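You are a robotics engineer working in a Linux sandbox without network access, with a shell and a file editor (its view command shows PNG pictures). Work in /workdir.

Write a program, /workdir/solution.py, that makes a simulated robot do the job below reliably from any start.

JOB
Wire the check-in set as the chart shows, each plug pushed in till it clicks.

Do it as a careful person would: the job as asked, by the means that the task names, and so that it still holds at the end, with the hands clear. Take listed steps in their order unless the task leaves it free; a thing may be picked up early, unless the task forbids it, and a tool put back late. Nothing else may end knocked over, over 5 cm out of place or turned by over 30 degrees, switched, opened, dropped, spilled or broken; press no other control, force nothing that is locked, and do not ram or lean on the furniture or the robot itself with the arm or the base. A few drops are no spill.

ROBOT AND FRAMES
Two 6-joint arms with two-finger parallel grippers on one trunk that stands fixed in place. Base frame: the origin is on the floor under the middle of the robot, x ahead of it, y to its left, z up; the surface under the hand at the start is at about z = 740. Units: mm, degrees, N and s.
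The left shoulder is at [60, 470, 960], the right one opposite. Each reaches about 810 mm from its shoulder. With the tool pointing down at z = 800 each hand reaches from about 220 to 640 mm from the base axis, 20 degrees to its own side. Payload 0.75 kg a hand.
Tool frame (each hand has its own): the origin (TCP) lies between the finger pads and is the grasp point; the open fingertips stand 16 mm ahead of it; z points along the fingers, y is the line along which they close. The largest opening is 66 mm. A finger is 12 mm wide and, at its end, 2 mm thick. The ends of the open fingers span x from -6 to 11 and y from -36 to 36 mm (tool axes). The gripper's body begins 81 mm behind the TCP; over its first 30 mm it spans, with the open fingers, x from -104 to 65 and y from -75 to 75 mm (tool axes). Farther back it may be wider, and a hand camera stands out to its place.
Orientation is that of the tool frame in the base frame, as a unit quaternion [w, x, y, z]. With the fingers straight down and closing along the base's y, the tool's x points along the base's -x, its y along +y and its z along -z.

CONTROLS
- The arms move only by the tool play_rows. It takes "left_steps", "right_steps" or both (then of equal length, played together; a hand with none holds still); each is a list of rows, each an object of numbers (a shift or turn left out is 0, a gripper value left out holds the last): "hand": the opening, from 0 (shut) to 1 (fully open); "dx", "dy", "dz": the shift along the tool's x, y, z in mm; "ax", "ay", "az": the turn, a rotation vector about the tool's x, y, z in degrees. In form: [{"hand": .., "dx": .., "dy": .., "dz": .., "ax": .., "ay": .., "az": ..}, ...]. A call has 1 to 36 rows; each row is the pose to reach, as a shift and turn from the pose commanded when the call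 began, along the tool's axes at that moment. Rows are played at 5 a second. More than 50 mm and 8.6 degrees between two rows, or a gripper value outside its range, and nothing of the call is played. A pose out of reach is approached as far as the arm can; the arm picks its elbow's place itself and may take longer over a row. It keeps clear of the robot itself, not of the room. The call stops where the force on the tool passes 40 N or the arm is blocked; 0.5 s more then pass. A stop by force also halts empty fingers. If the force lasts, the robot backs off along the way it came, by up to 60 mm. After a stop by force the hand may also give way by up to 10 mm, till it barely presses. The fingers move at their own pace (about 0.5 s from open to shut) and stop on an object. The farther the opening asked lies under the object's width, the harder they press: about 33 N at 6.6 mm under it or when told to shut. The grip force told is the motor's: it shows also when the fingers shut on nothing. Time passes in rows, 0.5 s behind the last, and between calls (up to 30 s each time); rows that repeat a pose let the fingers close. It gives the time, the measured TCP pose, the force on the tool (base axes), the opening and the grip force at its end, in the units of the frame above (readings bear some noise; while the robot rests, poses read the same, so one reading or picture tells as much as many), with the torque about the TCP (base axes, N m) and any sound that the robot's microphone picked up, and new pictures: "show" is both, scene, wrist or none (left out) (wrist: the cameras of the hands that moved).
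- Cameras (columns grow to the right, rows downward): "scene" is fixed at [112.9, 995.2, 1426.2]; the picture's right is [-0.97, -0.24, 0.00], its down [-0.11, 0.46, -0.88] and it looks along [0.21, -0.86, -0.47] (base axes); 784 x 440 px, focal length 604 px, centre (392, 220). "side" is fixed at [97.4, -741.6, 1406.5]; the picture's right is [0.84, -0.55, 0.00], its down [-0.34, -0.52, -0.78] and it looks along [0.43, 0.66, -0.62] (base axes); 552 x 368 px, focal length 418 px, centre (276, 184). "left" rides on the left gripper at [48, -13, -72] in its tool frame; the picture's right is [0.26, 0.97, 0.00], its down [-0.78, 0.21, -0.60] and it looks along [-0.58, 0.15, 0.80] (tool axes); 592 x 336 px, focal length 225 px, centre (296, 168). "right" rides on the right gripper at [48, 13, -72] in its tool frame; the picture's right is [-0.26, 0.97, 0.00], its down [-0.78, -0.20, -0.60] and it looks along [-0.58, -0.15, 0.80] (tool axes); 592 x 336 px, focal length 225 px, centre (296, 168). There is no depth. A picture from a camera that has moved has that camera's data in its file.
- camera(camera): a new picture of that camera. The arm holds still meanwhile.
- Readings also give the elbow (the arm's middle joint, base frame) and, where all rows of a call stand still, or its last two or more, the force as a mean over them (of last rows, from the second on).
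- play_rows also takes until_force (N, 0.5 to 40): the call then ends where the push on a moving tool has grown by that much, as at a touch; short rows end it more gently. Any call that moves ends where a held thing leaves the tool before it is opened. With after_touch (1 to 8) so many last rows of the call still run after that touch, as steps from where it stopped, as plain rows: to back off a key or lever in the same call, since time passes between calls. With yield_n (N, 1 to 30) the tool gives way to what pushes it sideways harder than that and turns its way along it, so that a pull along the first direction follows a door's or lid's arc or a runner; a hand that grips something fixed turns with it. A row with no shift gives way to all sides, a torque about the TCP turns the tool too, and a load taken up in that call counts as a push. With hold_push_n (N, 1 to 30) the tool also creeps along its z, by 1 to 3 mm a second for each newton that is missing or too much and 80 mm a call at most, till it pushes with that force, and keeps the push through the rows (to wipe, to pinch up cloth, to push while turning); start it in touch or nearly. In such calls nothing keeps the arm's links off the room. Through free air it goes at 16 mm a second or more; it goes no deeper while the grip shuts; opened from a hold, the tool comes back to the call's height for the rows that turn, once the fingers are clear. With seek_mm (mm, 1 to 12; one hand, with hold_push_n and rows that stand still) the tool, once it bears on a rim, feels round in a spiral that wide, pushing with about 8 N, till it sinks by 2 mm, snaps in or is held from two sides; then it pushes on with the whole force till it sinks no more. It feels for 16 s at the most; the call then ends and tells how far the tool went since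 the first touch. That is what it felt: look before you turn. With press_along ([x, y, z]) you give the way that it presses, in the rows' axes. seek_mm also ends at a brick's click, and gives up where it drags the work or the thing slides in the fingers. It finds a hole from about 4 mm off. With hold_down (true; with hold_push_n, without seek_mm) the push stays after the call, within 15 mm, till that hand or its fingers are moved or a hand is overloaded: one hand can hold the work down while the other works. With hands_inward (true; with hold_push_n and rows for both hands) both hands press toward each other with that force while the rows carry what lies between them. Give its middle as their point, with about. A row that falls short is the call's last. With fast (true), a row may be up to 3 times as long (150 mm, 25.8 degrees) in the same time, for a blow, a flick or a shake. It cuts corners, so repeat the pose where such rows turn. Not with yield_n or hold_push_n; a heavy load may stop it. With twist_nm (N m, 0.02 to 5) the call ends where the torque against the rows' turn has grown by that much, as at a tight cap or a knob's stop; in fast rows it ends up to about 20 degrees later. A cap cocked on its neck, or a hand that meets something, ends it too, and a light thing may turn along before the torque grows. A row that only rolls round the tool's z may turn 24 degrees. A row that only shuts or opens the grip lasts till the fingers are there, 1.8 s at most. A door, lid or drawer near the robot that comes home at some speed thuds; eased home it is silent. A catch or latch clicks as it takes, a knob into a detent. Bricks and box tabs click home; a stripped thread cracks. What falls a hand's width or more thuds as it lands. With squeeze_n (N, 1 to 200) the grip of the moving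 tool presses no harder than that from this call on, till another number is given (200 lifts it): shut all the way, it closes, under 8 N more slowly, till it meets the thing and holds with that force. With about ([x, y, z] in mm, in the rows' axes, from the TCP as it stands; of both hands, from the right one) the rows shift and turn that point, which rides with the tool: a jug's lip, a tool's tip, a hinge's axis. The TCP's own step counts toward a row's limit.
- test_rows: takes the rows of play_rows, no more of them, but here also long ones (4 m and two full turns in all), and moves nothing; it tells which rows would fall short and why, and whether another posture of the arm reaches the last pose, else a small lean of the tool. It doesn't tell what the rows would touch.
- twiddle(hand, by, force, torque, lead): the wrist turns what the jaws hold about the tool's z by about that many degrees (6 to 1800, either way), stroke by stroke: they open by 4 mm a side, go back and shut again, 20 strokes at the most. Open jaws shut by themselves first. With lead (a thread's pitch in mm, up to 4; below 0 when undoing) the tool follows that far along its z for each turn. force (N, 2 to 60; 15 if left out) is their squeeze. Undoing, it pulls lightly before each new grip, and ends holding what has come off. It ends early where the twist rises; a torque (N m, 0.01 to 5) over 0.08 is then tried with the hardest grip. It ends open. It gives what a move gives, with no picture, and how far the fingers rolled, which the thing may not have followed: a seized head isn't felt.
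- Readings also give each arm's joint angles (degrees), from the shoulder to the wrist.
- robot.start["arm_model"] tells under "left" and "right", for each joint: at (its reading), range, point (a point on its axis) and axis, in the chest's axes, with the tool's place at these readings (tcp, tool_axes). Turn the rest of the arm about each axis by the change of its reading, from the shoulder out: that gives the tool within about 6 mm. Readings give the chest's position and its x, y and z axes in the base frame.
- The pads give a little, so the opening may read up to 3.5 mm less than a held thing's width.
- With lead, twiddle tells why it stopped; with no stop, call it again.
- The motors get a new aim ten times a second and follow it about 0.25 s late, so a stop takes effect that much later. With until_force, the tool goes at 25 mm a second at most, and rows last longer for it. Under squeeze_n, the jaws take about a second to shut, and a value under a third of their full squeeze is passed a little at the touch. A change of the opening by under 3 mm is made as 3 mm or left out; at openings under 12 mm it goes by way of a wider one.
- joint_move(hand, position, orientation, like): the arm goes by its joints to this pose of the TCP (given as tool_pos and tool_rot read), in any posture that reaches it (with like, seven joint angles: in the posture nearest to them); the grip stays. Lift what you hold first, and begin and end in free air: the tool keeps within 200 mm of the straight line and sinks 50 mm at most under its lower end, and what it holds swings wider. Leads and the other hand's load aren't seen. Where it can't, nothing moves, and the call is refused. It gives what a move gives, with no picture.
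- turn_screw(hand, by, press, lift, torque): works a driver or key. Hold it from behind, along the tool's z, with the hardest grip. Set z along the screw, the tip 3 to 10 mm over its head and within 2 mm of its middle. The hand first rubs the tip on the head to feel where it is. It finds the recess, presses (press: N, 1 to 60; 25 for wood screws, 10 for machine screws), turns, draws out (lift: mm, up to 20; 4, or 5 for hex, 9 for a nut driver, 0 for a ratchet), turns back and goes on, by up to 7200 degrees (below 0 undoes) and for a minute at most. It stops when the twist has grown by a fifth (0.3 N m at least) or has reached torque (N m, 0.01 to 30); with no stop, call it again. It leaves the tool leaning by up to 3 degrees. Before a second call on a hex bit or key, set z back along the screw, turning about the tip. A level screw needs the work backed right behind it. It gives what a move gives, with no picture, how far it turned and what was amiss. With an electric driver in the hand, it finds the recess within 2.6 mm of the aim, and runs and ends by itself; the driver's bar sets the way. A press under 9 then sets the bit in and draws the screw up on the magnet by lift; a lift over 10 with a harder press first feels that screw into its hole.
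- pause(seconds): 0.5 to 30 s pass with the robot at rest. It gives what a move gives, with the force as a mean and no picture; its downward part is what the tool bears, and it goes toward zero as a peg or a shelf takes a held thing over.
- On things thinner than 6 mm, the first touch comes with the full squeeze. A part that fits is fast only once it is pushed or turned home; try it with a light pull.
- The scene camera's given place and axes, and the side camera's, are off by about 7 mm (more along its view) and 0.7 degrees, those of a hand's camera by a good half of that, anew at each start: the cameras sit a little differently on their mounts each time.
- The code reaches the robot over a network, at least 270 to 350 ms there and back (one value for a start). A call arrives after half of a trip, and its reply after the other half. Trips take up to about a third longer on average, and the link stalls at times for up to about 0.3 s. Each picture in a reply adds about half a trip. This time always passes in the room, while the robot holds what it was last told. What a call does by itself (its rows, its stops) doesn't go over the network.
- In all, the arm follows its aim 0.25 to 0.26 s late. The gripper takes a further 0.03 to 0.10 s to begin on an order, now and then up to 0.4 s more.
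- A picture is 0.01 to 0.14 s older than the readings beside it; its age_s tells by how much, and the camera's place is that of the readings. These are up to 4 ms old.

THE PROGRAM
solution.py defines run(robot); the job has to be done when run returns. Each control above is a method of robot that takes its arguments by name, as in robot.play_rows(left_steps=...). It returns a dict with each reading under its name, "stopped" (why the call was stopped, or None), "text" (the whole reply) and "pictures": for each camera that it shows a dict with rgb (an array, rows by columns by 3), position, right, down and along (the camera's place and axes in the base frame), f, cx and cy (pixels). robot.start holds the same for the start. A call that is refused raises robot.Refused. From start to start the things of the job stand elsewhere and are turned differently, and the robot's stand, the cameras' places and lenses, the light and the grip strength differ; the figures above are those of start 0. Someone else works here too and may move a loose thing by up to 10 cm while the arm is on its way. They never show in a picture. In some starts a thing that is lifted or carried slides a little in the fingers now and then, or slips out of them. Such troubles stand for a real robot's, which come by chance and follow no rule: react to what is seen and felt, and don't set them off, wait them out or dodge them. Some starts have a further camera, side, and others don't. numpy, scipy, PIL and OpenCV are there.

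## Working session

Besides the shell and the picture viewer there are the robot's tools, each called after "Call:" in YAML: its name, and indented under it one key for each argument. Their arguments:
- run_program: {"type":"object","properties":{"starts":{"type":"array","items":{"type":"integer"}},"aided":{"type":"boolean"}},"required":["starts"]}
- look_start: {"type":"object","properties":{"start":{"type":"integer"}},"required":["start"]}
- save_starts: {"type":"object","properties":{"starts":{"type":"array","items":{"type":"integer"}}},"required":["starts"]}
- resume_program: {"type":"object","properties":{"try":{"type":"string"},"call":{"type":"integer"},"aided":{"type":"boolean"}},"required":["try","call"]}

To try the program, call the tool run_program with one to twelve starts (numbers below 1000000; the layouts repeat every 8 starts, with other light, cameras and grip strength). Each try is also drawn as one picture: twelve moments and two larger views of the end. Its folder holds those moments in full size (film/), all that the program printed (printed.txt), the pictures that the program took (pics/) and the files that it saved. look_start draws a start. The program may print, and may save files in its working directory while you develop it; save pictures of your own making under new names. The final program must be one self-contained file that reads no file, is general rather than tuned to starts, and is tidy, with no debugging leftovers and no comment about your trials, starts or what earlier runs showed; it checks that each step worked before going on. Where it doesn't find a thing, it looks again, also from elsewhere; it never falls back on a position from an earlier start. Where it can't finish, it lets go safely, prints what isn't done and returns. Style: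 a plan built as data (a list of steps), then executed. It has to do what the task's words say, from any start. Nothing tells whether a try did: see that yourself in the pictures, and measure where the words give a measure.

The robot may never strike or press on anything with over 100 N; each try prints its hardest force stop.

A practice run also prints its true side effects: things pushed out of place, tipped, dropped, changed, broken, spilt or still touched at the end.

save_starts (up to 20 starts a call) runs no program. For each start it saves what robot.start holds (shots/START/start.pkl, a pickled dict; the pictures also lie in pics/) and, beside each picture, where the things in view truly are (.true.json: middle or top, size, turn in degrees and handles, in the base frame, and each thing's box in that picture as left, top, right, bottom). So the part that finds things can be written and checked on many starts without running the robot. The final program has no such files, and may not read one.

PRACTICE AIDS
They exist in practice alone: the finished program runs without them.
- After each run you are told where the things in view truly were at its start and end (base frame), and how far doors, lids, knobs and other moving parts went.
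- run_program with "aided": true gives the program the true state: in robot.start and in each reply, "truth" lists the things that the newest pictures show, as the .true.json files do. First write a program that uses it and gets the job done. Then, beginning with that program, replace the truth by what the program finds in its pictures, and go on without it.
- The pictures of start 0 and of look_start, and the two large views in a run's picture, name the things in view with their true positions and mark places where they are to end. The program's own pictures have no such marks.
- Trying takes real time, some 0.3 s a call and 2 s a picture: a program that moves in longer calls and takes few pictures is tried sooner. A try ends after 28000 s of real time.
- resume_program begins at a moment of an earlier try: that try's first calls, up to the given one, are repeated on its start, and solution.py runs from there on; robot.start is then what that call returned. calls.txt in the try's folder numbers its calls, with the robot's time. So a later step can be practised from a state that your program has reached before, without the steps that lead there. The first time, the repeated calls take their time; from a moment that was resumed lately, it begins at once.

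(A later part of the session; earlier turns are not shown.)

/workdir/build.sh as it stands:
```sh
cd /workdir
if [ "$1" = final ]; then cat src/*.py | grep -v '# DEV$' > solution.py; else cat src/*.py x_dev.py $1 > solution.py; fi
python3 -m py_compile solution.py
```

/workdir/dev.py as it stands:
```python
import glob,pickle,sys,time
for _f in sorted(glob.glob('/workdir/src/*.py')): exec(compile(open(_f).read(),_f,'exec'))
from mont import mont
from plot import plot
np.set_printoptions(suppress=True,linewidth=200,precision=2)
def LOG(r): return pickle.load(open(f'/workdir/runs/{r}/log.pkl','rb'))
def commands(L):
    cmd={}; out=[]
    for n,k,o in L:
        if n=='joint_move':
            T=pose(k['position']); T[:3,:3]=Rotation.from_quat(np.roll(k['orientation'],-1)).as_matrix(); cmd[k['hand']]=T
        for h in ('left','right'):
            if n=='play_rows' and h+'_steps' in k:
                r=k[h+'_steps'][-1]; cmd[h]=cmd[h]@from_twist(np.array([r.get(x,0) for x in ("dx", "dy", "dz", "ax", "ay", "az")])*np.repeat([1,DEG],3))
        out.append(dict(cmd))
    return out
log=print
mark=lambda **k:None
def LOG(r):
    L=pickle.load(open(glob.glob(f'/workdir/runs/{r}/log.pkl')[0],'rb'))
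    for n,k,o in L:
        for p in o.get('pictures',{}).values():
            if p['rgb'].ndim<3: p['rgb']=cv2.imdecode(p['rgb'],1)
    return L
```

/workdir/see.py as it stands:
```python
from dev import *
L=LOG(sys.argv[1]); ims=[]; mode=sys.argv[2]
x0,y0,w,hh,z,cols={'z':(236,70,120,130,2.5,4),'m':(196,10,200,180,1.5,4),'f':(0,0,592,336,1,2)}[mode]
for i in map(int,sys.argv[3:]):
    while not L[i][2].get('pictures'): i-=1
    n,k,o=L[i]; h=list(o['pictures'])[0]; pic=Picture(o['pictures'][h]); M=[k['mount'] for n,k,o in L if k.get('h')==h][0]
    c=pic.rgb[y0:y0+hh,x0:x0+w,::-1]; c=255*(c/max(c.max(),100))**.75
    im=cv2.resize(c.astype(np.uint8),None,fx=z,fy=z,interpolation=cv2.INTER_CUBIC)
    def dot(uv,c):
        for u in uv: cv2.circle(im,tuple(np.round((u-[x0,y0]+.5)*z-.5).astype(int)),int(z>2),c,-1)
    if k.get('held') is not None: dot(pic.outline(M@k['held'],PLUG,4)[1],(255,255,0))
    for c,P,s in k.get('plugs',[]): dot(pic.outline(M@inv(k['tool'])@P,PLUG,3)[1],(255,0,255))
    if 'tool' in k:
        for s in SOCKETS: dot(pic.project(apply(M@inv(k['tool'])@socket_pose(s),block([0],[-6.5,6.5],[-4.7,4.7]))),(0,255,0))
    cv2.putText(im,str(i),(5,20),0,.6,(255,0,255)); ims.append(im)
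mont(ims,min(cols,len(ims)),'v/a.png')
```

```bash
cd /workdir && cat src/f_hand.py
```

```text
# ---------------------------------------------------------------------------
# What is known of the table, and what a hand can do there (all in the set frame)
# ---------------------------------------------------------------------------

class Trouble(Exception):
    """A step did not work out; it may be tried again."""


class Stuck(Trouble):
    """A plug can't be got at where it lies."""


class Impasse(Trouble):
    """A step can't work out as things lie now."""


def likeliest(found, kept, known):
    """Ranks the plugs of one colour that were just found and those known ones that a view has not ruled out."""
    credible = [new for new in found if new.clarity > CLEAR
                or any(distance(old.pose, new.pose) <= (45 if old in kept else 14) for old in known)]
    kept = sorted(kept, key=lambda old: any(distance(old.pose, new.pose) < 45 for new in credible))
    return credible + kept + [new for new in found if new not in credible]


class Bench:
    """The set, the plugs seen lying loose, the plugs that have clicked in, and where cables lie."""

    def __init__(self):
        self.arms = []
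        self.calibration = Calibration()
        self.fronts = draw_fronts()
        self.loose = []
        self.seated = {}
        self.cables = {colour: np.zeros(TOP.shape[:2], bool) for colour in COLOURS}
        self.recent = []  # views with their colour masks, since anything was last touched

    def seated_solids(self):
        return [apply(plugged(socket), solid) for socket in self.seated for solid in (*PLUG, STUB)]

    def note(self, view):
        """Bring the loose plugs and the cables up to date; gives the plugs that the view shows."""
        fixed = [*CASES, BOARD, block([100, 360], [-240, 240], [TABLE, 20]), *self.seated_solids()]
        view = View(view.picture, view.free & ~view.picture.cover(view.T, fixed, 1), view.T)
        shown = view.at(view.free, TOP) > 0.99
        around = block([-30, 0, 30], [-16, 16], [0])
        masks, fresh = colour_masks(view), []
        self.recent = self.recent[-2:] + [(view, masks)]
        for colour, mask in masks.items():
            self.cables[colour][shown] = view.at(mask, TOP)[shown] > 0.5
            known = [plug for plug in self.loose if plug.colour == colour]
            count = 2 - list(self.seated.values()).count(colour)
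            found = find_plugs(view, masks, colour, [plug.pose[:3, 3] for plug in known])[:count] if count else []
            for plug in found:
                settle_range(plug, view, known)
            kept = [old for old in known if all(distance(old.pose, new.pose) > 14 for new in found)
                    and (view.at(view.free, apply(old.pose, around)).min() < 0.99
                         or view.at(mask, apply(old.pose, around / 3)).mean() > 0.6)]
            self.loose = [plug for plug in self.loose if plug not in known] + likeliest(found, kept, known)[:count]
            fresh += [plug for plug in found if plug in self.loose]
        mark(plugs=fresh)  # DEV
        return fresh

    def tether(self, site, goal):
        """The colour of a plugged-in lead that would run between the fingers at a site and can't follow to a goal."""
        view, masks = self.recent[-1]
        gap = apply(site, lattice(np.arange(-12, 13, 3), np.arange(-7, 8), 7))
        for colour, mask in masks.items():
            span = sum(distance(plugged(socket), pose(goal)) for socket in self.seated if self.seated[socket] == colour)
            if span > TAUT_SPAN and (view.at(mask, gap) > 0.5).any(axis=1).mean() > 0.7:
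                return colour

    def cable_at(self, colour, site):
        """A site moved sideways and up to where all recent views show the cable that runs along it."""
        across = block([0], np.arange(-25, 26), np.arange(-5, 55))
        shown = sum(view.at(masks[colour], apply(site, across)) for view, masks in self.recent)
        if shown.max() < 1.5:
            raise Stuck("the cable is not where it was")
        _, left, up = np.median(across[shown > shown.max() - 0.3], axis=0)
        log(' cable at', left, up, shown.max(), (shown > shown.max() - 0.3).sum())  # DEV
        return site @ pose([0, left, max(up, 0)])

    def room(self, colour, plug):
        """A measure of how far points on the table are from other leads' cables and from all plugs but one."""
        taken = np.any([cable for name, cable in self.cables.items() if name != colour], axis=0)
        for other in self.loose:
            if other is not plug:
                taken |= np.linalg.norm(TOP - other.pose[:3, 3], axis=2) < 30
        room = 2 * cv2.distanceTransform((~taken).astype(np.uint8), cv2.DIST_L2, 5)
        return lambda points: sample(room, (points - TOP[0, 0])[:, 1::-1] / 2).min()

    def obstacles(self, plug):
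        """The points around a plug at which all recent views allow for a cable or another plug."""
        points = block(np.arange(-95, 76, 2.5), np.arange(-65, 66, 2.5), np.linspace(-4.5, 40.5, 16))
        points = apply(level(plug.pose), points).reshape(-1, 16, 3)
        own = [*PLUG, np.r_[ring(-23, 4), ring(-70, 14)]]
        taken = np.zeros(points.shape[:2], bool)
        for colour in COLOURS:
            seen, denied = np.zeros(taken.shape), np.zeros_like(taken)
            for view, masks in self.recent:
                free = view.free & ~(view.picture.cover(view.T @ plug.pose, own, 4) & masks[plug.colour])
                coloured = widen(masks[colour] & free, 2)
                seen += view.at(coloured, points) > 0.5
                denied |= view.at(free & ~coloured, points) > 0.5
            taken |= (seen >= min(2, len(self.recent))) & ~denied
        return points[taken]


def raised(T, mm):
    return pose([0, 0, mm]) @ T


def within(points, middle, half_sizes):
    return np.all(abs(points - middle) < half_sizes, axis=1)


@dataclass
class Grip:
    """Which hand takes a plug, how far the fingers lean forward, and where along the lead and how turned they close."""

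    hand: object
    tilt: float
    ahead: float = 0
    turn: float = 0

    def site(self, place):
        return level(place) @ pose([self.ahead, 0, 0], self.turn)

    def tool(self, place, shift=(0, 0, 0)):
        """The tool's pose for a plug at a place, shifted in the frame of the site."""
        dip = angles(place @ pose(yaw=self.turn))[1]
        return self.site(place) @ pose(shift, pitch=180 - self.tilt + dip * (abs(dip) > 10)) @ pose(-PAD)

    def strain(self, place, shifts=((0, 0, 1), (0, 0, 70))):
        return max(self.hand.strain(self.tool(place, shift)) for shift in shifts)


class Hand:
    """An arm with its camera and what it holds."""

    HULL = np.r_[block(np.linspace(-104, 65, 7), np.linspace(-75, 75, 7), [-78]),  # gripper body
                 block([35, 75], [-35, 0, 35], [-62, -100]),  # camera
                 block([-10, 10], [-10, 10], [-200]),  # wrist
                 block([-31], [0], [-60]), block([-27, 22], [0], [-42])]  # between the knuckles
    FINGER = np.r_[[[-31, 27, -60]], np.linspace([-27, 27, -42], [1, 4, 16], 5),
                   np.linspace([22, 27, -42], [9, 4, 16], 5)]
    NARROW, WIDE = 22, FULL_OPENING + 16  # the room to leave between the pads for gripping and for looking
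    TRUNK_FRONT = 172
    CARRY_HEIGHT = 30
    GRIPPED = (12.0, 15.6)  # the opening with a plug, and nothing else, between the pads
    ON_ITS_SIDE = 13.4  # a plug is a little thinner from top to bottom
    # Try by try, how far to aim toward the arm's own side, as its swing lags, and up.
    AIMS = ((0.5, 0.3), (0.5, 0.3), (1.4, 0.3), (0.5, 1.3), (-0.7, 0.4), (1.2, -0.7))
    PUSHES = ((0.8, 6), (4, 12), (5.2, 18), (5.5, 24), (6, 30), (6, 36))  # once the tip is this deep, this force
    WIGGLE = np.array([[0] * 10, [0, 0, 2.4, 2.4, 0, -2.4, -2.4, 0, 0, 0], [0, -4, -2, 2, 4, 2, -2, -4, 0, 0]]).T  # N

    def __init__(self, robot, side, bench):
        self.arm, self.bench, self.calibration = Arm(robot, side, bench.arms), bench, bench.calibration
        self.mount = None  # the tool's pose in the camera's frame
        self.held = None  # a plug with its pose in the tool frame
        self.located_at = self.arm.q

    # Moving

    @property
    def tool(self):
        return self.calibration.tool(self.arm, self.arm.q)

    def is_clear(self, T, width=NARROW):
        """Whether the hand keeps off the table, the trunk, the chart, the boxes and the seated plugs."""
        finger = self.FINGER + [0, width / 2, 0]
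        hull = np.r_[self.HULL, finger, finger * [1, -1, 1]]
        points = apply(T, hull)
        x, y, z = apply(inv(T), np.concatenate([np.zeros((0, 3)), *self.bench.seated_solids()])).T
        up = 16 - z
        return (points[hull[:, 2] < 0, 2].min() > TABLE + 8
                and apply(self.calibration.set_pose, points)[:, 0].min() > self.TRUNK_FRONT
                and apply(inv(CHART), points)[:, 0].max() < -20
                and not any(np.all((points > case[0]) & (points < case[-1]), axis=1).any() for case in CASES)
                and not np.any((up > 0) & (x > -3 - 0.37 * up) & (x < 12 + 0.2 * up)
                               & (abs(y) < width / 2 + 7 + 0.4 * up)))

    def strain(self, T, width=NARROW):
        return self.arm.chain.strain(self.calibration.joints(self.arm, T)) if self.is_clear(T, width) else np.inf

    def open_strain(self, T):
        """The strain of a pose for looking: with open fingers, and with some room toward the boxes and below."""
        return self.strain(T, self.WIDE) if self.is_clear(pose([6, 0, -6]) @ T, self.WIDE) else np.inf

    def line(self, start, end, step):
        return [self.calibration.joints(self.arm, T) for T in glide(start, end, step)]

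    def is_smooth(self, path):
        return np.abs(np.diff([self.arm.q, *path], axis=0)).max() < 25 * DEG

    def slide(self, *legs, **options):
        """Move along straight legs, each a pose and the mm for a row; tells whether nothing stopped the move."""
        path, start = [], self.tool
        for target, step in legs:
            path, start = path + self.line(start, target, step), target
        if not self.is_smooth(path) or min(q[2] for q in path) < 3 * DEG:
            raise Trouble("the arm can't go that way")
        return self.arm.follow(path, **options)

    def travel(self, target, **options):
        """Move to a pose by a way that is clear of the set and the trunk, as low as that allows."""
        start, width = self.tool, max(self.NARROW, self.arm.opening, options.get("opening", 0))
        for height, straight in itertools.product((TABLE, 70, 120, 190), (True, False)):
            up, over = (raised(T, max(height - T[2, 3], 0)) for T in (start, target))
            rise, fall = self.line(start, up, 20), self.line(over, target, 20)
            across = self.line(up, over, 18 if self.held else 30)
            path = rise + (across if straight else swing(rise[-1], across[-1])) + fall
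            if self.is_smooth(path) and all(self.arm.chain.strain(q) < np.inf and self.is_clear(
                    self.calibration.tool(self.arm, q), width) for q in path[len(rise) + 1:]):
                origin = self.arm.q
                if not self.arm.follow(path, **options):
                    reached = np.linalg.norm(path - self.arm.q, axis=1).argmin()
                    self.arm.follow([origin, *path[:reached]][::-1], touching=True)
                    raise Trouble("the arm was stopped on its way")
                return
        raise Trouble("there is no clear way")

    def park(self):
        if np.abs(self.arm.q - self.arm.home).max() > 6 * DEG:
            self.travel(self.calibration.tool(self.arm, self.arm.home))

    # Seeing

    def picture(self):
        return Picture(self.arm.reply["pictures"][self.arm.side])

    def measure_mount(self):
        """Find the camera's place on the hand from the fingers' outline."""
        fits = []
        for x, y, z in ((330, 420, 1010), (330, 250, 900), (300, 330, 860)):
            q = self.arm.chain.inverse(pose([x, self.arm.sign * y, z], pitch=180))
            self.arm.follow(swing(self.arm.q, q))
            shots = []
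            for opening in (20, FULL_OPENING):
                self.arm.grip(opening, show="wrist")
                shots.append((self.picture(), self.arm.opening))
            fits.append(fit_fingers(shots, inv(self.picture().in_base) @ tool_pose(self.arm.reply, self.arm.side)))
            self.mount, share = max(fits, key=lambda fit: fit[1])
            log('mount', inv(self.mount)[:3, 3], share)  # DEV
            if share > 0.85:
                break

    def find_set(self):
        """Look for the row of boxes from one place after another, and tie this arm's readings to it."""
        fronts = self.bench.fronts
        for x, y, z in ((360, 40, 940), (360, 150, 930), (330, -40, 960), (420, 90, 950), (320, 90, 1000)):
            q = self.arm.chain.inverse(pose([x, self.arm.sign * y, z], pitch=152))
            self.arm.follow(swing(self.arm.q, q), show="wrist")
            picture = self.picture()
            free = ~picture.cover(self.mount, fingers(self.arm.opening), 4)
            planes = [inv(picture.in_base) @ pose(yaw=yaw) @ pose([ahead, 0, 740 - TABLE])
                      for yaw in range(-28, 29, 4) for ahead in range(440, 660, 15)]
            _, T = search(picture, free, fronts, planes, 30, (250, 30))
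            T, _, tiles = align(picture, free, fronts, T, spread(20, 5), (12, 8, 3))
            log('set', tiles)  # DEV
            if tiles >= 30:
                for _ in range(3):
                    surprise = to_twist(self.tool @ inv(self.mount) @ T)
                    self.calibration.learn(self.arm, surprise, self.calibration.doubt(self.arm))
                self.view()
                return
        raise Trouble("the check-in set is not in sight")

    def view(self):
        """The last picture, placed in the set frame by the boxes' fronts where it shows them."""
        arm, calibration, picture = self.arm, self.calibration, self.picture()
        solids = fingers(arm.opening) + ([apply(self.held.pose, part) for part in PLUG] if self.held else [])
        free = ~picture.cover(self.mount, solids, 3)
        calibration.forget(arm, arm.q - self.located_at)
        self.located_at = arm.q
        expected = self.mount @ inv(self.tool)
        bare = free & ~picture.cover(expected, self.bench.seated_solids(), 4)
        T, uncertainty, tiles = align(picture, bare, self.bench.fronts, expected, calibration.doubt(arm), (8, 3, 2))
        if tiles >= 8:
            calibration.learn(arm, to_twist(inv(expected) @ T), uncertainty)
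        mark(h=arm.side, tool=self.tool, mount=self.mount, tiles=tiles, inno=to_twist(inv(self.mount) @ expected @ inv(T) @ self.mount), S=calibration.set_pose, seated=dict(self.bench.seated))  # DEV
        return View(picture, free, self.mount @ inv(self.tool))

    def viewpoint(self, point, height):
        """The cost and the pose of the best way to look down on a point."""
        return cheapest([(abs(turn) / 100 + abs(tilt) / 40,
                          pose(point, turn, 180 - tilt) @ pose([0.45 * height - 15, 0, -height]))
                         for turn in (0, 30, -30, 60, -60) for tilt in (0, 15, 30, -15)], self.open_strain)

    def look_from(self, T):
        self.travel(T, opening=FULL_OPENING, show="wrist")
        return self.view()

    def sight(self, plug, mm):
        """The plug as the last picture shows it, if it is near where it was."""
        for seen in sorted(self.bench.note(self.view()), key=lambda seen: distance(seen.pose, plug.pose)):
            turn = abs(angles(inv(plug.pose) @ seen.pose)[0])
            if seen.colour == plug.colour and distance(seen.pose, plug.pose) < mm and not 25 < turn < 155:
                if turn > 90:  # a close view may show too little of the cable to tell the ends apart
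                    seen.pose = seen.pose @ pose(yaw=180)
                log(' sight', seen, seen.clarity)  # DEV
                return seen
        if plug not in self.bench.loose:
            raise Trouble("the plug is not where it was")
        log(' sight hidden')  # DEV
        return plug

    def check_grip(self, mm=1.5):
        """Find in the last picture how the plug sits between the fingers."""
        if not self.GRIPPED[0] < self.arm.opening < self.GRIPPED[1]:
            raise Trouble("the fingers don't hold the plug alone")
        picture = self.picture()
        free = ~picture.cover(self.mount, fingers(self.arm.opening), 2)
        x, _, z = self.held.pose[:3, 3]
        last = self.mount @ pose([x, 0, z], pitch=180 + angles(pose(pitch=180) @ self.held.pose)[1])
        fits = []
        for dip, ahead, up in itertools.product((0, -15, 15, -30), (0, 6, -6), (0, -4)):
            doubt = spread([3, 0.3, 3], [0.7, 8, 0.7]) if fits else spread([mm, 0.3, mm], [0.7, 3 * mm, 0.7])
            fits.append(fit_plug(picture, free, self.held.colour, last @ pose([ahead, 0, up], pitch=dip),
                                 doubt, (8, 5, 3, 2)))
            if fits[0][2] > 0.8:
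                break
        T, _, share = max(fits, key=lambda fit: fit[2] + 0.1 * (fit is fits[0]))
        H = inv(self.mount) @ T; mark(held=H); log(' held', H[:3, 3], angles(pose(pitch=180) @ H), share, len(fits), self.arm.opening)  # DEV
        if share < 0.55 or distance(T, self.mount @ pose(PAD)) > 15:
            raise Trouble("the plug sits badly in the fingers")
        self.held.pose = inv(self.mount) @ T

    # Handling plugs

    @staticmethod
    def passage(plug, grip, obstacles, goal, forward=0):
        """A shift from a grip's site, best that far forward, to where hand and plug pass up and down freely."""
        site = grip.site(plug.pose)
        above = obstacles[obstacles[:, 2] > 6, :2]
        toward = apply(inv(site), goal) / distance(site, pose(goal))
        options = []
        for shift in block(range(-40, max(40, forward) + 1, 5), range(-35, 36, 5), [0]):
            room = np.linalg.norm(np.maximum(abs(above - shift[:2] - [2, 0]) - [23, 9], 0), axis=1).min(initial=9)
            trodden = within(obstacles, [shift[0] - 2, 0, 9], [9, 14, 6]).sum()
            way = np.linalg.norm(shift - [forward, 0, 0]) - 0.3 * shift @ toward + 0.2 * shift[0]
            if not shift.any() or (apply(plug.pose, TIP) + site[:3, :3] @ shift)[0] < (-40 if forward else -8):
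                options.append((1.5 * max(0, 1 - room / 6) + min(trodden / 20, 1) + way / (50 + forward), shift))
        _, shift = cheapest(options, lambda shift: shift.any() and grip.strain(
            plug.pose, shift + block([0], [0], [5, 30, 60])) / 10)
        log(' way', _, shift, len(above))  # DEV
        return shift

    @staticmethod
    def finger_room(obstacles):
        """The place along a plug, the gap beside it and the height at which the fingers meet least."""
        options = []
        for ahead, gap, height in itertools.product((-2, -5, -8, 1), (7, 5, 3), (0.7, 4.5)):
            met = within(obstacles, [ahead, 0, height / 2], [8, 11 + gap, 6 - height / 2]).sum()
            options.append((0.03 * met + 0.03 * abs(ahead + 2) + 1 / gap + 0.1 * height, ahead, gap, height))
        log(' room', min(options))  # DEV
        return min(options)[1:]

    def scout(self, plug, grip):
        """Look at a plug from close by, and from the side too if something lies near. Gives it and the obstacles."""
        _, above = cheapest([(np.linalg.norm(shift) / 5, grip.tool(plug.pose, shift + [-15, 0, 70]))
                             for shift in block([0, 15, -15], [0, -20, 20], [0, 20, 45])], self.open_strain)
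        if above is None:
            raise Trouble("the hand can't get over the plug")
        self.travel(above, opening=FULL_OPENING, show="wrist")
        plug = self.sight(plug, 30)
        cost, grip.tilt = cheapest([(abs(change), grip.tilt + change) for change in range(-3, 22, 3)],
                                   lambda tilt: replace(grip, tilt=tilt).strain(plug.pose))
        if cost == np.inf:
            raise Trouble("the plug can't be taken as it lies")
        if within(apply(inv(grip.site(plug.pose)), self.bench.obstacles(plug)), 0, [36, 24, 50]).any():
            _, aside = cheapest([(0, grip.tool(plug.pose, [0, left, 75])) for left in (-55, 55)], self.open_strain)
            if aside is not None:
                self.travel(aside, show="wrist")
                plug = self.sight(plug, 15)
        obstacles = self.bench.obstacles(plug)
        mark(obst=obstacles)  # DEV
        return plug, apply(inv(grip.site(plug.pose)), obstacles)

    def pick(self, plug, grip, goal):
        """Take a plug off the table.

        Where cables are near, shut fingers come in from the side to push away what hangs above the plug,
        and then open fingers run along it to push off what lies across it. If a lead lies over the cable
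        behind the plug, the plug is drawn forward before it is lifted, so that this lead stays down.
        """
        plug, obstacles = self.scout(plug, grip)
        shift = way_out = self.passage(plug, grip, obstacles, goal)
        if not grip.ahead and not grip.turn and within(obstacles, [-44, 0, 6], [22, 6, 8]).any():
            way_out = self.passage(plug, grip, obstacles, goal, 60)
            log('NOTE out', shift, way_out)  # DEV
        ahead, gap, height = self.finger_room(obstacles)

        def over(up, along=0, left=0):
            return grip.tool(plug.pose, [ahead + along, left, up])

        (along, left, _), opening = shift, (8 if grip.ahead else 15) + 2 * gap
        if shift.any() or within(obstacles, [-8, 0, 26], [24, 22, 20]).any():
            self.slide((over(65, along, left), 12), (over(21, along, left), 8), opening=2)
            self.slide((over(21, along), 5))
            self.arm.grip(opening)
        else:
            self.slide((over(60), 20), opening=opening)
        self.slide((over(17, along), 10), show="wrist")
        plug = self.sight(plug, 14)
        if abs(apply(inv(over(17)) @ self.tool, PAD)[1]) > gap / 3:
            self.slide((over(17, along), 3))
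        if along:
            self.slide((over(11, along), 3), (over(11), 5), touching=True, show="wrist")
            plug = self.sight(plug, 14)
        tether, self.bench.recent = self.bench.tether(grip.site(plug.pose), goal), []
        if tether not in (None, plug.colour):
            raise Trouble(f"the {tether} lead lies along the plug")
        has_room = any(self.is_clear(pose([x, 0, 4]) @ over(height)) for x in (-3, 8))
        if not (has_room and self.slide((over(height), 3), touching=True)):
            raise Trouble("the fingers can't get down to the plug")
        self.held = Plug(plug.colour, inv(self.tool) @ plug.pose)
        log(' land', self.held.pose[:3, 3], (inv(over(height)) @ plug.pose)[:3, 3])  # DEV
        self.bench.loose.remove(plug)
        self.arm.grip(0, show="wrist")
        log(' opening', self.arm.opening)  # DEV
        if not grip.ahead and not grip.turn:
            self.check_grip(2)
        self.slide((over(height + 5, *way_out[:2]), 6), (over(self.CARRY_HEIGHT - LYING, *way_out[:2]), 10))
        if self.arm.opening < 0.5 or self.arm.reply["stopped"]:
            raise Trouble("the plug was not lifted")

    def drag(self, grip, site, place):
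        """Take a cable that runs along a site, draw it to a place, let go and leave by the way the hand came."""
        above = grip.tool(site, [0, 0, 45])
        self.travel(above, opening=26, show="wrist")
        self.view()
        self.slide((grip.tool(site, [0, 0, 15]), 10), (grip.tool(site, [0, 0, 0.5]), 3), touching=True)
        self.bench.recent = []
        self.arm.grip(0)
        self.arm.grip(0, show="wrist"); log(' cable', self.arm.opening)  # DEV
        if self.arm.opening < 0.5:
            raise Stuck("the fingers missed the cable")
        self.slide((grip.tool(place, [0, 0, 4]), 6), touching=True)
        self.arm.grip(16)
        self.slide((grip.tool(place, [0, 0, 20]), 8), (above, 10), (raised(above, 40), 10), touching=True)

    def let_go(self, place=None):
        """Open the fingers a little and lift them clear; the plug comes to lie at or under the place."""
        self.arm.grip(min(self.arm.opening + 13, FULL_OPENING))
        if place is not None:
            self.bench.loose.insert(0, Plug(self.held.colour, raised(level(place), LYING - place[2, 3])))
        self.held = None
        clear = self.tool @ pose([0, 0, -16 if abs(self.tool[2, 1]) > 0.5 else 0])
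        above = raised(clear, max(50 - clear[2, 3], 0))
        at_full_stretch = self.calibration.joints(self.arm, above)[2] < 8 * DEG
        self.slide((clear, 6), (pose([-30 * at_full_stretch, 0, 0]) @ above, 10))

    def put_down(self, place):
        target = place @ inv(self.held.pose)
        self.travel(raised(target, self.CARRY_HEIGHT - target[2, 3]))
        self.slide((raised(target, 10), 10), (raised(target, 0.5), 3), touching=True)
        self.let_go(place)

    def tip_in(self, socket):
        """The depth of the held plug's tip in a socket and how far it is off to the left and up."""
        return apply(inv(socket_pose(socket)) @ self.tool @ self.held.pose, TIP)

    def aim(self, socket, depth, offset=(0, 0)):
        return pose([0, *offset]) @ plugged(socket, depth) @ inv(self.held.pose)

    def line_up(self, socket, offset, stops):
        """Bring the tip straight up to a socket, with a look at each stop; tells whether it can go in from there."""
        for depth, step in stops:
            self.slide((self.aim(socket, depth, offset), step), show="wrist")
            self.view()
            self.check_grip(1)
            if not self.is_clear(self.aim(socket, SEAT_DEPTH)):
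                log('NOTE pivot')  # DEV
                return False
        self.slide((self.aim(socket, -4, offset), 2))
        log('  lined', self.tip_in(socket))  # DEV
        return np.abs(self.tip_in(socket)[1:] - offset).max() < 5

    def shove(self, socket, force):
        """Push or pull along a socket's axis, with a slight wiggle that keeps the plug from wedging."""
        depths = self.tip_in(socket)[0] + np.sign(force) * np.array([-4, 2])
        before, q = (self.calibration.joints(self.arm, self.aim(socket, depth, (0, -0.3))) for depth in depths)
        self.arm.press(before, q, (self.WIGGLE + [force, 0, 0]) @ self.calibration.set_pose[:3, :3].T)
        log('  push', force, self.tip_in(socket), self.arm.reply[self.arm.side + "_wrist_force"], self.arm.reply.get("heard"))  # DEV

    def press_home(self, socket):
        """Push harder and harder as long as the nose enters; tells whether the plug is home."""
        clicks = self.arm.clicks
        for entered, force in self.PUSHES:
            depth, left, up = self.tip_in(socket)
            if self.arm.clicks > clicks or depth < entered or abs(left) > 2.4 or abs(up + 0.5) > 3:
                break
            self.shove(socket, force)
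        self.arm.relax()
        if self.arm.clicks > clicks:
            return True
        if self.tip_in(socket)[0] > 6:
            self.arm.grip(0, show="wrist")
            self.check_grip()
        return self.tip_in(socket)[0] > SEAT_DEPTH - 0.5  # it had clicked before

    def take_in_socket(self, plug, grip):
        """Grip a plug where it sits in a socket."""
        self.travel(grip.tool(plug.pose, [-15, 0, 40]), opening=26, show="wrist")
        self.view()
        self.slide((grip.tool(plug.pose, [-5, 0, 17]), 8), show="wrist")
        self.view()
        self.slide((grip.tool(plug.pose, [-3, 0, 0]), 3), touching=True)
        self.held = Plug(plug.colour, inv(self.tool) @ plug.pose)
        self.arm.grip(0, show="wrist")
        self.check_grip(2)

    def insert(self, socket, entered=False):
        """Put the held plug into a socket and let go, or else draw it back; tells whether it went home."""
        above, stops = (0, self.CARRY_HEIGHT - 6), [(-20, 8), (-10, 3)]
        if not entered:
            if self.strain(self.aim(socket, -26, above)) == np.inf:
                return False
            self.travel(self.aim(socket, -26, above))
        for outward, up in self.AIMS[:2] if self.arm.opening < self.ON_ITS_SIDE else self.AIMS:
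            offset = self.arm.sign * outward, up
            if not entered:
                if not self.line_up(socket, offset, stops):
                    break
                self.slide((self.aim(socket, 7, offset), 1.5), touching=True)
            if self.press_home(socket):
                self.bench.seated[socket] = self.held.colour
                self.let_go()
                return True
            for force in (-3, -9, -15, -21):
                if self.tip_in(socket)[0] > 5:
                    self.shove(socket, force)
            self.slide((self.aim(socket, -17), 4), touching=True)
            entered, stops = False, [(-9, 3)]
        self.slide((self.aim(socket, -26), 5), (self.aim(socket, -26, above), 10), touching=True)
        return False
```

```bash
cd /workdir && sh lg.sh 036_start1052 185 230 | head -60; sh lg.sh 036_start1052 108 122 ' sight\| way'; cat src/e_arm.py | sed -n 100,229p
```

```text
187 push -3 [ 8. 0.4 -1.1] [1.7, 2.6, -4.1] None
188 push -9 [ 7.7 0.4 -0.9] [-4.5, 12.8, -10.0] None
189 push -15 [-44.1 -38.1 -2.6] [2.2, -1.1, 0.5] None
192 lined [-3.7 1.2 -3.5]
196 rest 0.32 [-55. 60. -34.5] -50.00
201 B blue[-55.4 60.7 -34.7][-41 1 10] direct 0.21 0 0 left 22
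206 opening 14.00
211 lined [-4.5 0.7 0. ]
213 push 6 [ 7.1 0.6 -1. ] [-15.1, 7.8, 1.7] None
214 push 12 [ 8.9 0.4 -1.5] [-25.2, 10.8, 2.9] None
215 push 18 [13.4 0.3 -1.4] [-29.4, 8.4, 0.8] snap
220 rest 0.57 [-190. 20. -34.5] 50.00
220 A yellow[-153.2 -162.1 -34.9][ 2 0 -2] shift 3.58 0 0 right 15
222 way 0.14 [60. 0. 0.] 1101
222 NOTE out [0. 0. 0.] [60. 0. 0.]
228 opening 14.00
cpu 43
108 B blue[-129.9 159.4 -34.1][-27 1 0] direct 0.68 0 0 left 18
109 room ((0.21285714285714286), -2, 7, 0.7)
112 land [ 1.9 0.1 11.2] [ 1.3 0. 11.3]
113 opening 14.00
113 held [ 1. 0.1 13.9] [-0.6 16.3 0.6] 1.00 1 14.00
116 held [ 1.4 0.3 15.1] [ 1.1 10.1 0.9] 0.92 1 14.00
117 held [ 1.2 0.4 15.9] [0.8 5.7 0.7] 0.99 1 14.00
118 lined [-4.4 0.7 -0.3]
120 push 6 [ 5. 0.3 -2.1] [-13.9, 5.5, 1.7] None
121 push 12 [ 7.3 0.4 -2.4] [-22.2, 6.8, 3.3] None
122 push 18 [ 8.2 0. -2.4] [-36.7, 12.9, 2.1] None
cpu 43
    def sensitivity(self, arm):
        """How the set's pose, as the arm's camera sees it, changes with the unknowns."""
        tool = self.tool(arm, arm.q)
        to_set = np.kron(np.eye(2), self.set_pose[:3, :3].T)
        joints = to_set @ arm.chain.jacobian(arm.q, inv(tool)[:3, 3])
        shifts = to_set[:, :3] @ np.c_[np.eye(3), np.array(arm.chain.frames(arm.q))[[1, 2, 5], :3, 0].T]
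        hand = np.kron(np.eye(2), tool[:3, :3])
        hand[:3, 3:] = np.cross(tool[:3, 3], tool[:3, :3].T).T
        H = np.eye(6, len(self.state))
        H[:, self.slots[arm.side]] = -np.hstack([*(joints * term for term in self.terms(arm, arm.q)), shifts, hand])
        return H

    def doubt(self, arm):
        H = self.sensitivity(arm)
        return H @ self.covariance @ H.T + spread(0.1, 0.05)

    def learn(self, arm, surprise, uncertainty):
        """Take in a fit that began from the predicted pose and doubt, and moved it by the twist surprise."""
        doubt = self.doubt(arm)
        gain = self.covariance @ self.sensitivity(arm).T @ np.linalg.inv(doubt)
        change = gain @ surprise
        self.state += change
        self.set_pose = self.set_pose @ from_twist(change[:6])
        self.covariance += gain @ (uncertainty - doubt) @ gain.T

    def forget(self, arm, travel):
        """Let the drift fade after the joints have turned by travel."""
        slots = self.slots[arm.side][self.DRIFT]
        keep = np.ones(len(self.state))
        keep[slots] = np.exp(-np.linalg.norm(travel) / (40 * DEG))
        self.state *= keep
        self.covariance *= np.outer(keep, keep)
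        self.covariance[slots, slots] += (1 - keep[slots] ** 2) * self.DEVIATIONS[self.DRIFT] ** 2


def glide(start, end, step, turn=5):
    """Poses on the straight way from start to end, at most step mm and turn degrees apart."""
    twist = to_twist(inv(start) @ end)
    count = int(max(np.linalg.norm(twist[:3]) / step, np.linalg.norm(twist[3:]) / (turn * DEG))) + 1
    return [start @ from_twist(twist * (i + 1) / count) for i in range(count)]


def swing(start, end):
    """Joint angles evenly from start to end, each a row apart."""
    return list(np.linspace(start, end, int(np.abs(end - start) @ [2, 2, 1.5, 1, 1, 1] / (7.5 * DEG)) + 2)[1:])


class Arm:
    """Moves one arm so that its readings reach given joint angles, in spite of sag and friction."""

    FRICTION = np.array([0.28, 0, 0.33, 0.09, 0.09, 0.26]) * DEG
    LOAD_FRICTION = np.array([0, 0.76, 0.2, 0, 0, 0]) * DEG
    SAG = np.array([0, 1.33, 0.88, 2.8, 1.4, 0]) * DEG
    STIFFNESS = np.array([80, 300, 300, 55, 75, 25]) * 1e3  # N mm per radian
    MOST_LEAD = 64  # mm by which one joint's command may lead the tool before the arm counts as blocked
    ROW_KEYS = ("dx", "dy", "dz", "ax", "ay", "az")

    def __init__(self, robot, side, pair):
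        self.robot, self.side, self.pair = robot, side, pair
        self.sign = 1 if side == "left" else -1
        self.chain = Chain(robot.start["arm_model"][side], np.array(robot.start["chest position"]))
        self.home = self.chain.inverse(pose([330, self.sign * 420, 1010], pitch=180))
        self.clicks = 0
        self.read(robot.start, True)
        pair.append(self)

    def read(self, reply, at_rest):
        self.reply = reply
        self.q = self.chain.inverse(tool_pose(reply, self.side))
        self.opening = reply[self.side + "_opening"]
        if at_rest:
            self.heading = np.zeros(6)
            self.command = self.q + self.lag(self.q)

    def lag(self, q):
        load = self.chain.leverage(q)
        return (self.FRICTION + self.LOAD_FRICTION * abs(load)) * self.heading + self.SAG * load

    def play(self, commands, opening=None, show="none"):
        """Play commanded joint angles as rows; tells whether all of them were played."""
        poses = [self.chain.forward(self.command)]
        for q in commands:
            poses += glide(poses[-1], self.chain.forward(q), 40, 7.5)
        self.command = commands[-1]
        for first in range(1, len(poses), 36):
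            twists = [to_twist(inv(poses[first - 1]) @ T) / np.repeat([1, DEG], 3) for T in poses[first:first + 36]]
            rows = [dict(zip(self.ROW_KEYS, twist.tolist())) for twist in twists]
            if opening is not None:
                rows[0]["hand"] = opening / FULL_OPENING
            reply = self.robot.play_rows(**{self.side + "_steps": rows}, show=show)
            self.clicks += any(sound in str(reply.get("heard")) for sound in ("snap", "click"))
            for arm in self.pair:
                arm.read(reply, reply["stopped"])
            if reply["stopped"]:
                log('STOP', reply["stopped"][:90])  # DEV
                return False
        return True

    def grip(self, opening, show="none"):
        self.play([self.command] * 3, opening, show)

    def lead(self, path):
        """The commands that take the readings along a path of joint angles."""
        commands = []
        for before, q in zip([self.q, *path], path):
            self.heading = np.clip(self.heading + (q - before) / (0.1 * DEG), -1, 1)
            commands.append(q + self.lag(q))
        return commands + commands[-1:]

    def follow(self, path, touching=False, **options):
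        """Move along a path. A move through free air shows what the arm was last told, which no reading gives."""
        played = self.play(self.lead(path), **options)
        if played and not touching:
            surprise = self.q + self.lag(self.q) - self.command
            played = abs(surprise).max() < 6 * DEG
            self.command = self.command + surprise * (0.4 if played else 1)
        return played

    def press(self, before, q, forces):
        """Head for q as if coming from before, leading by what the soft joints need for each force at the pads."""
        jacobian = self.chain.jacobian(q, PAD)[:3]
        most = self.MOST_LEAD / np.linalg.norm(jacobian, axis=0)
        self.heading = np.clip((q - before) / (0.1 * DEG), -1, 1)
        commands = q + self.lag(q) + np.clip(forces @ jacobian / self.STIFFNESS, -most, most)
        self.play([(self.command + commands[0]) / 2, *commands])

    def relax(self):
        self.press(self.q, self.q, np.zeros((3, 3)))
```

```bash
cd /workdir && python3 see.py 036_start1059 f 92 93 100 107 && echo ok
```

```text
ok
```

View /workdir/v/a.png

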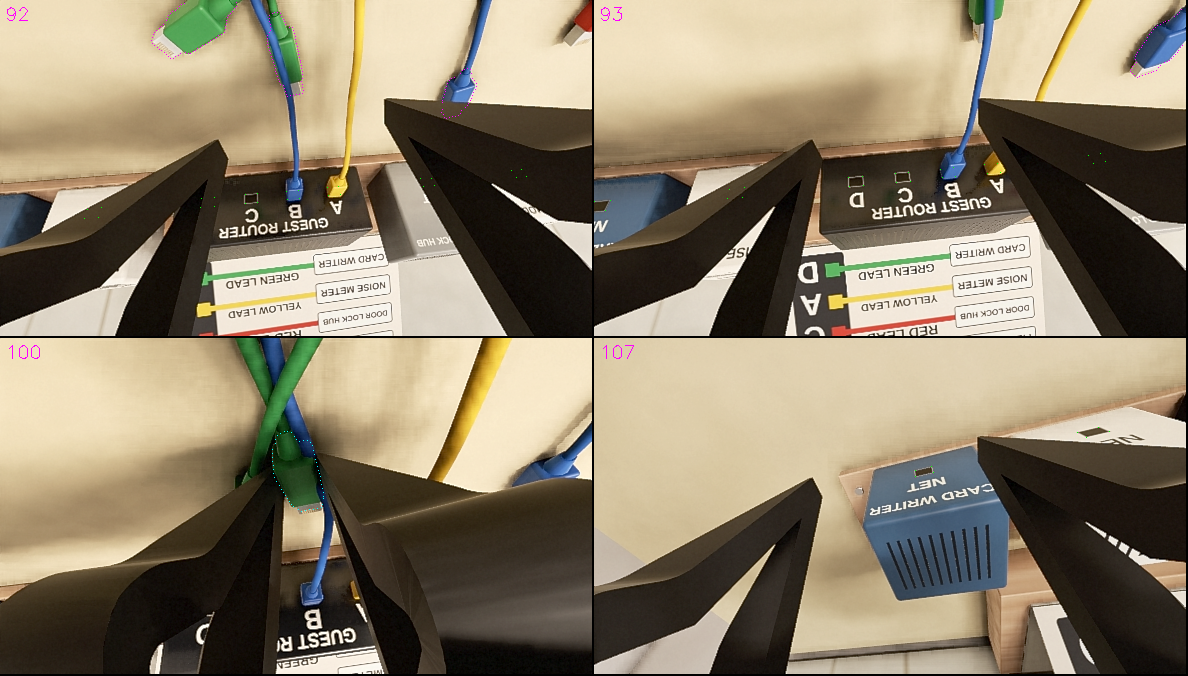

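```bash
cd /workdir && sh build.sh final && python3 lint.py; grep -n "DEV\|log(\|mark(\|open(\|pickle\|truth" solution.py | head; wc -l solution.py; md5sum solution.py; cp solution.py final_v7.py; sed -n 1,40p solution.py
```

```text
once []
1987 lines
549:    logs = np.log(rgb + 10)
946:    DEVIATIONS = np.r_[np.ravel([[1.2, 1.2, 1.2, 2.5, 2.5, 2.5], [0.4] * 6, [0.01, 0.7, 0.7, 2, 2, 0.01],
952:        count = len(self.DEVIATIONS)
956:        self.covariance = np.diag(np.r_[80, 150, 12, 0.1 * DEG, 0.1 * DEG, 20 * DEG, np.tile(self.DEVIATIONS, 2)] ** 2)
1008:        self.covariance[slots, slots] += (1 - keep[slots] ** 2) * self.DEVIATIONS[self.DRIFT] ** 2
1986 solution.py
5d22f6084afa17b10b90fb39473d851f  solution.py
"""Wires the check-in set as its chart shows.

The hand cameras find the row of boxes by their printed fronts, which also calibrates the arms, and read the chart.
The plan (see Job.run) orders the plugs so that the leads hinder each other least. Each plug is picked up, lined up
by sight and pushed in until it clicks; at the end every plug is looked at, and what is missing is tried again.
"""

import contextlib
import functools
import heapq
import itertools
from dataclasses import dataclass, field, replace

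import cv2
import numpy as np
from scipy.spatial.transform import Rotation

# ---------------------------------------------------------------------------
# Poses (4 x 4 matrices, mm) and cameras
# ---------------------------------------------------------------------------

DEG = np.pi / 180


def pose(position=(0, 0, 0), yaw=0.0, pitch=0.0, roll=0.0):
    """A pose from a place and angles in degrees; a positive pitch dips the x axis."""
    T = np.eye(4)
    T[:3, :3] = Rotation.from_euler("ZYX", [yaw, pitch, roll], degrees=True).as_matrix()
    T[:3, 3] = position
    return T


def angles(T):
    """Yaw, pitch and roll of a pose, in degrees."""
    return Rotation.from_matrix(T[:3, :3]).as_euler("ZYX", degrees=True)


def inv(T):
    out = np.eye(4)
    out[:3, :3] = T[:3, :3].T
```

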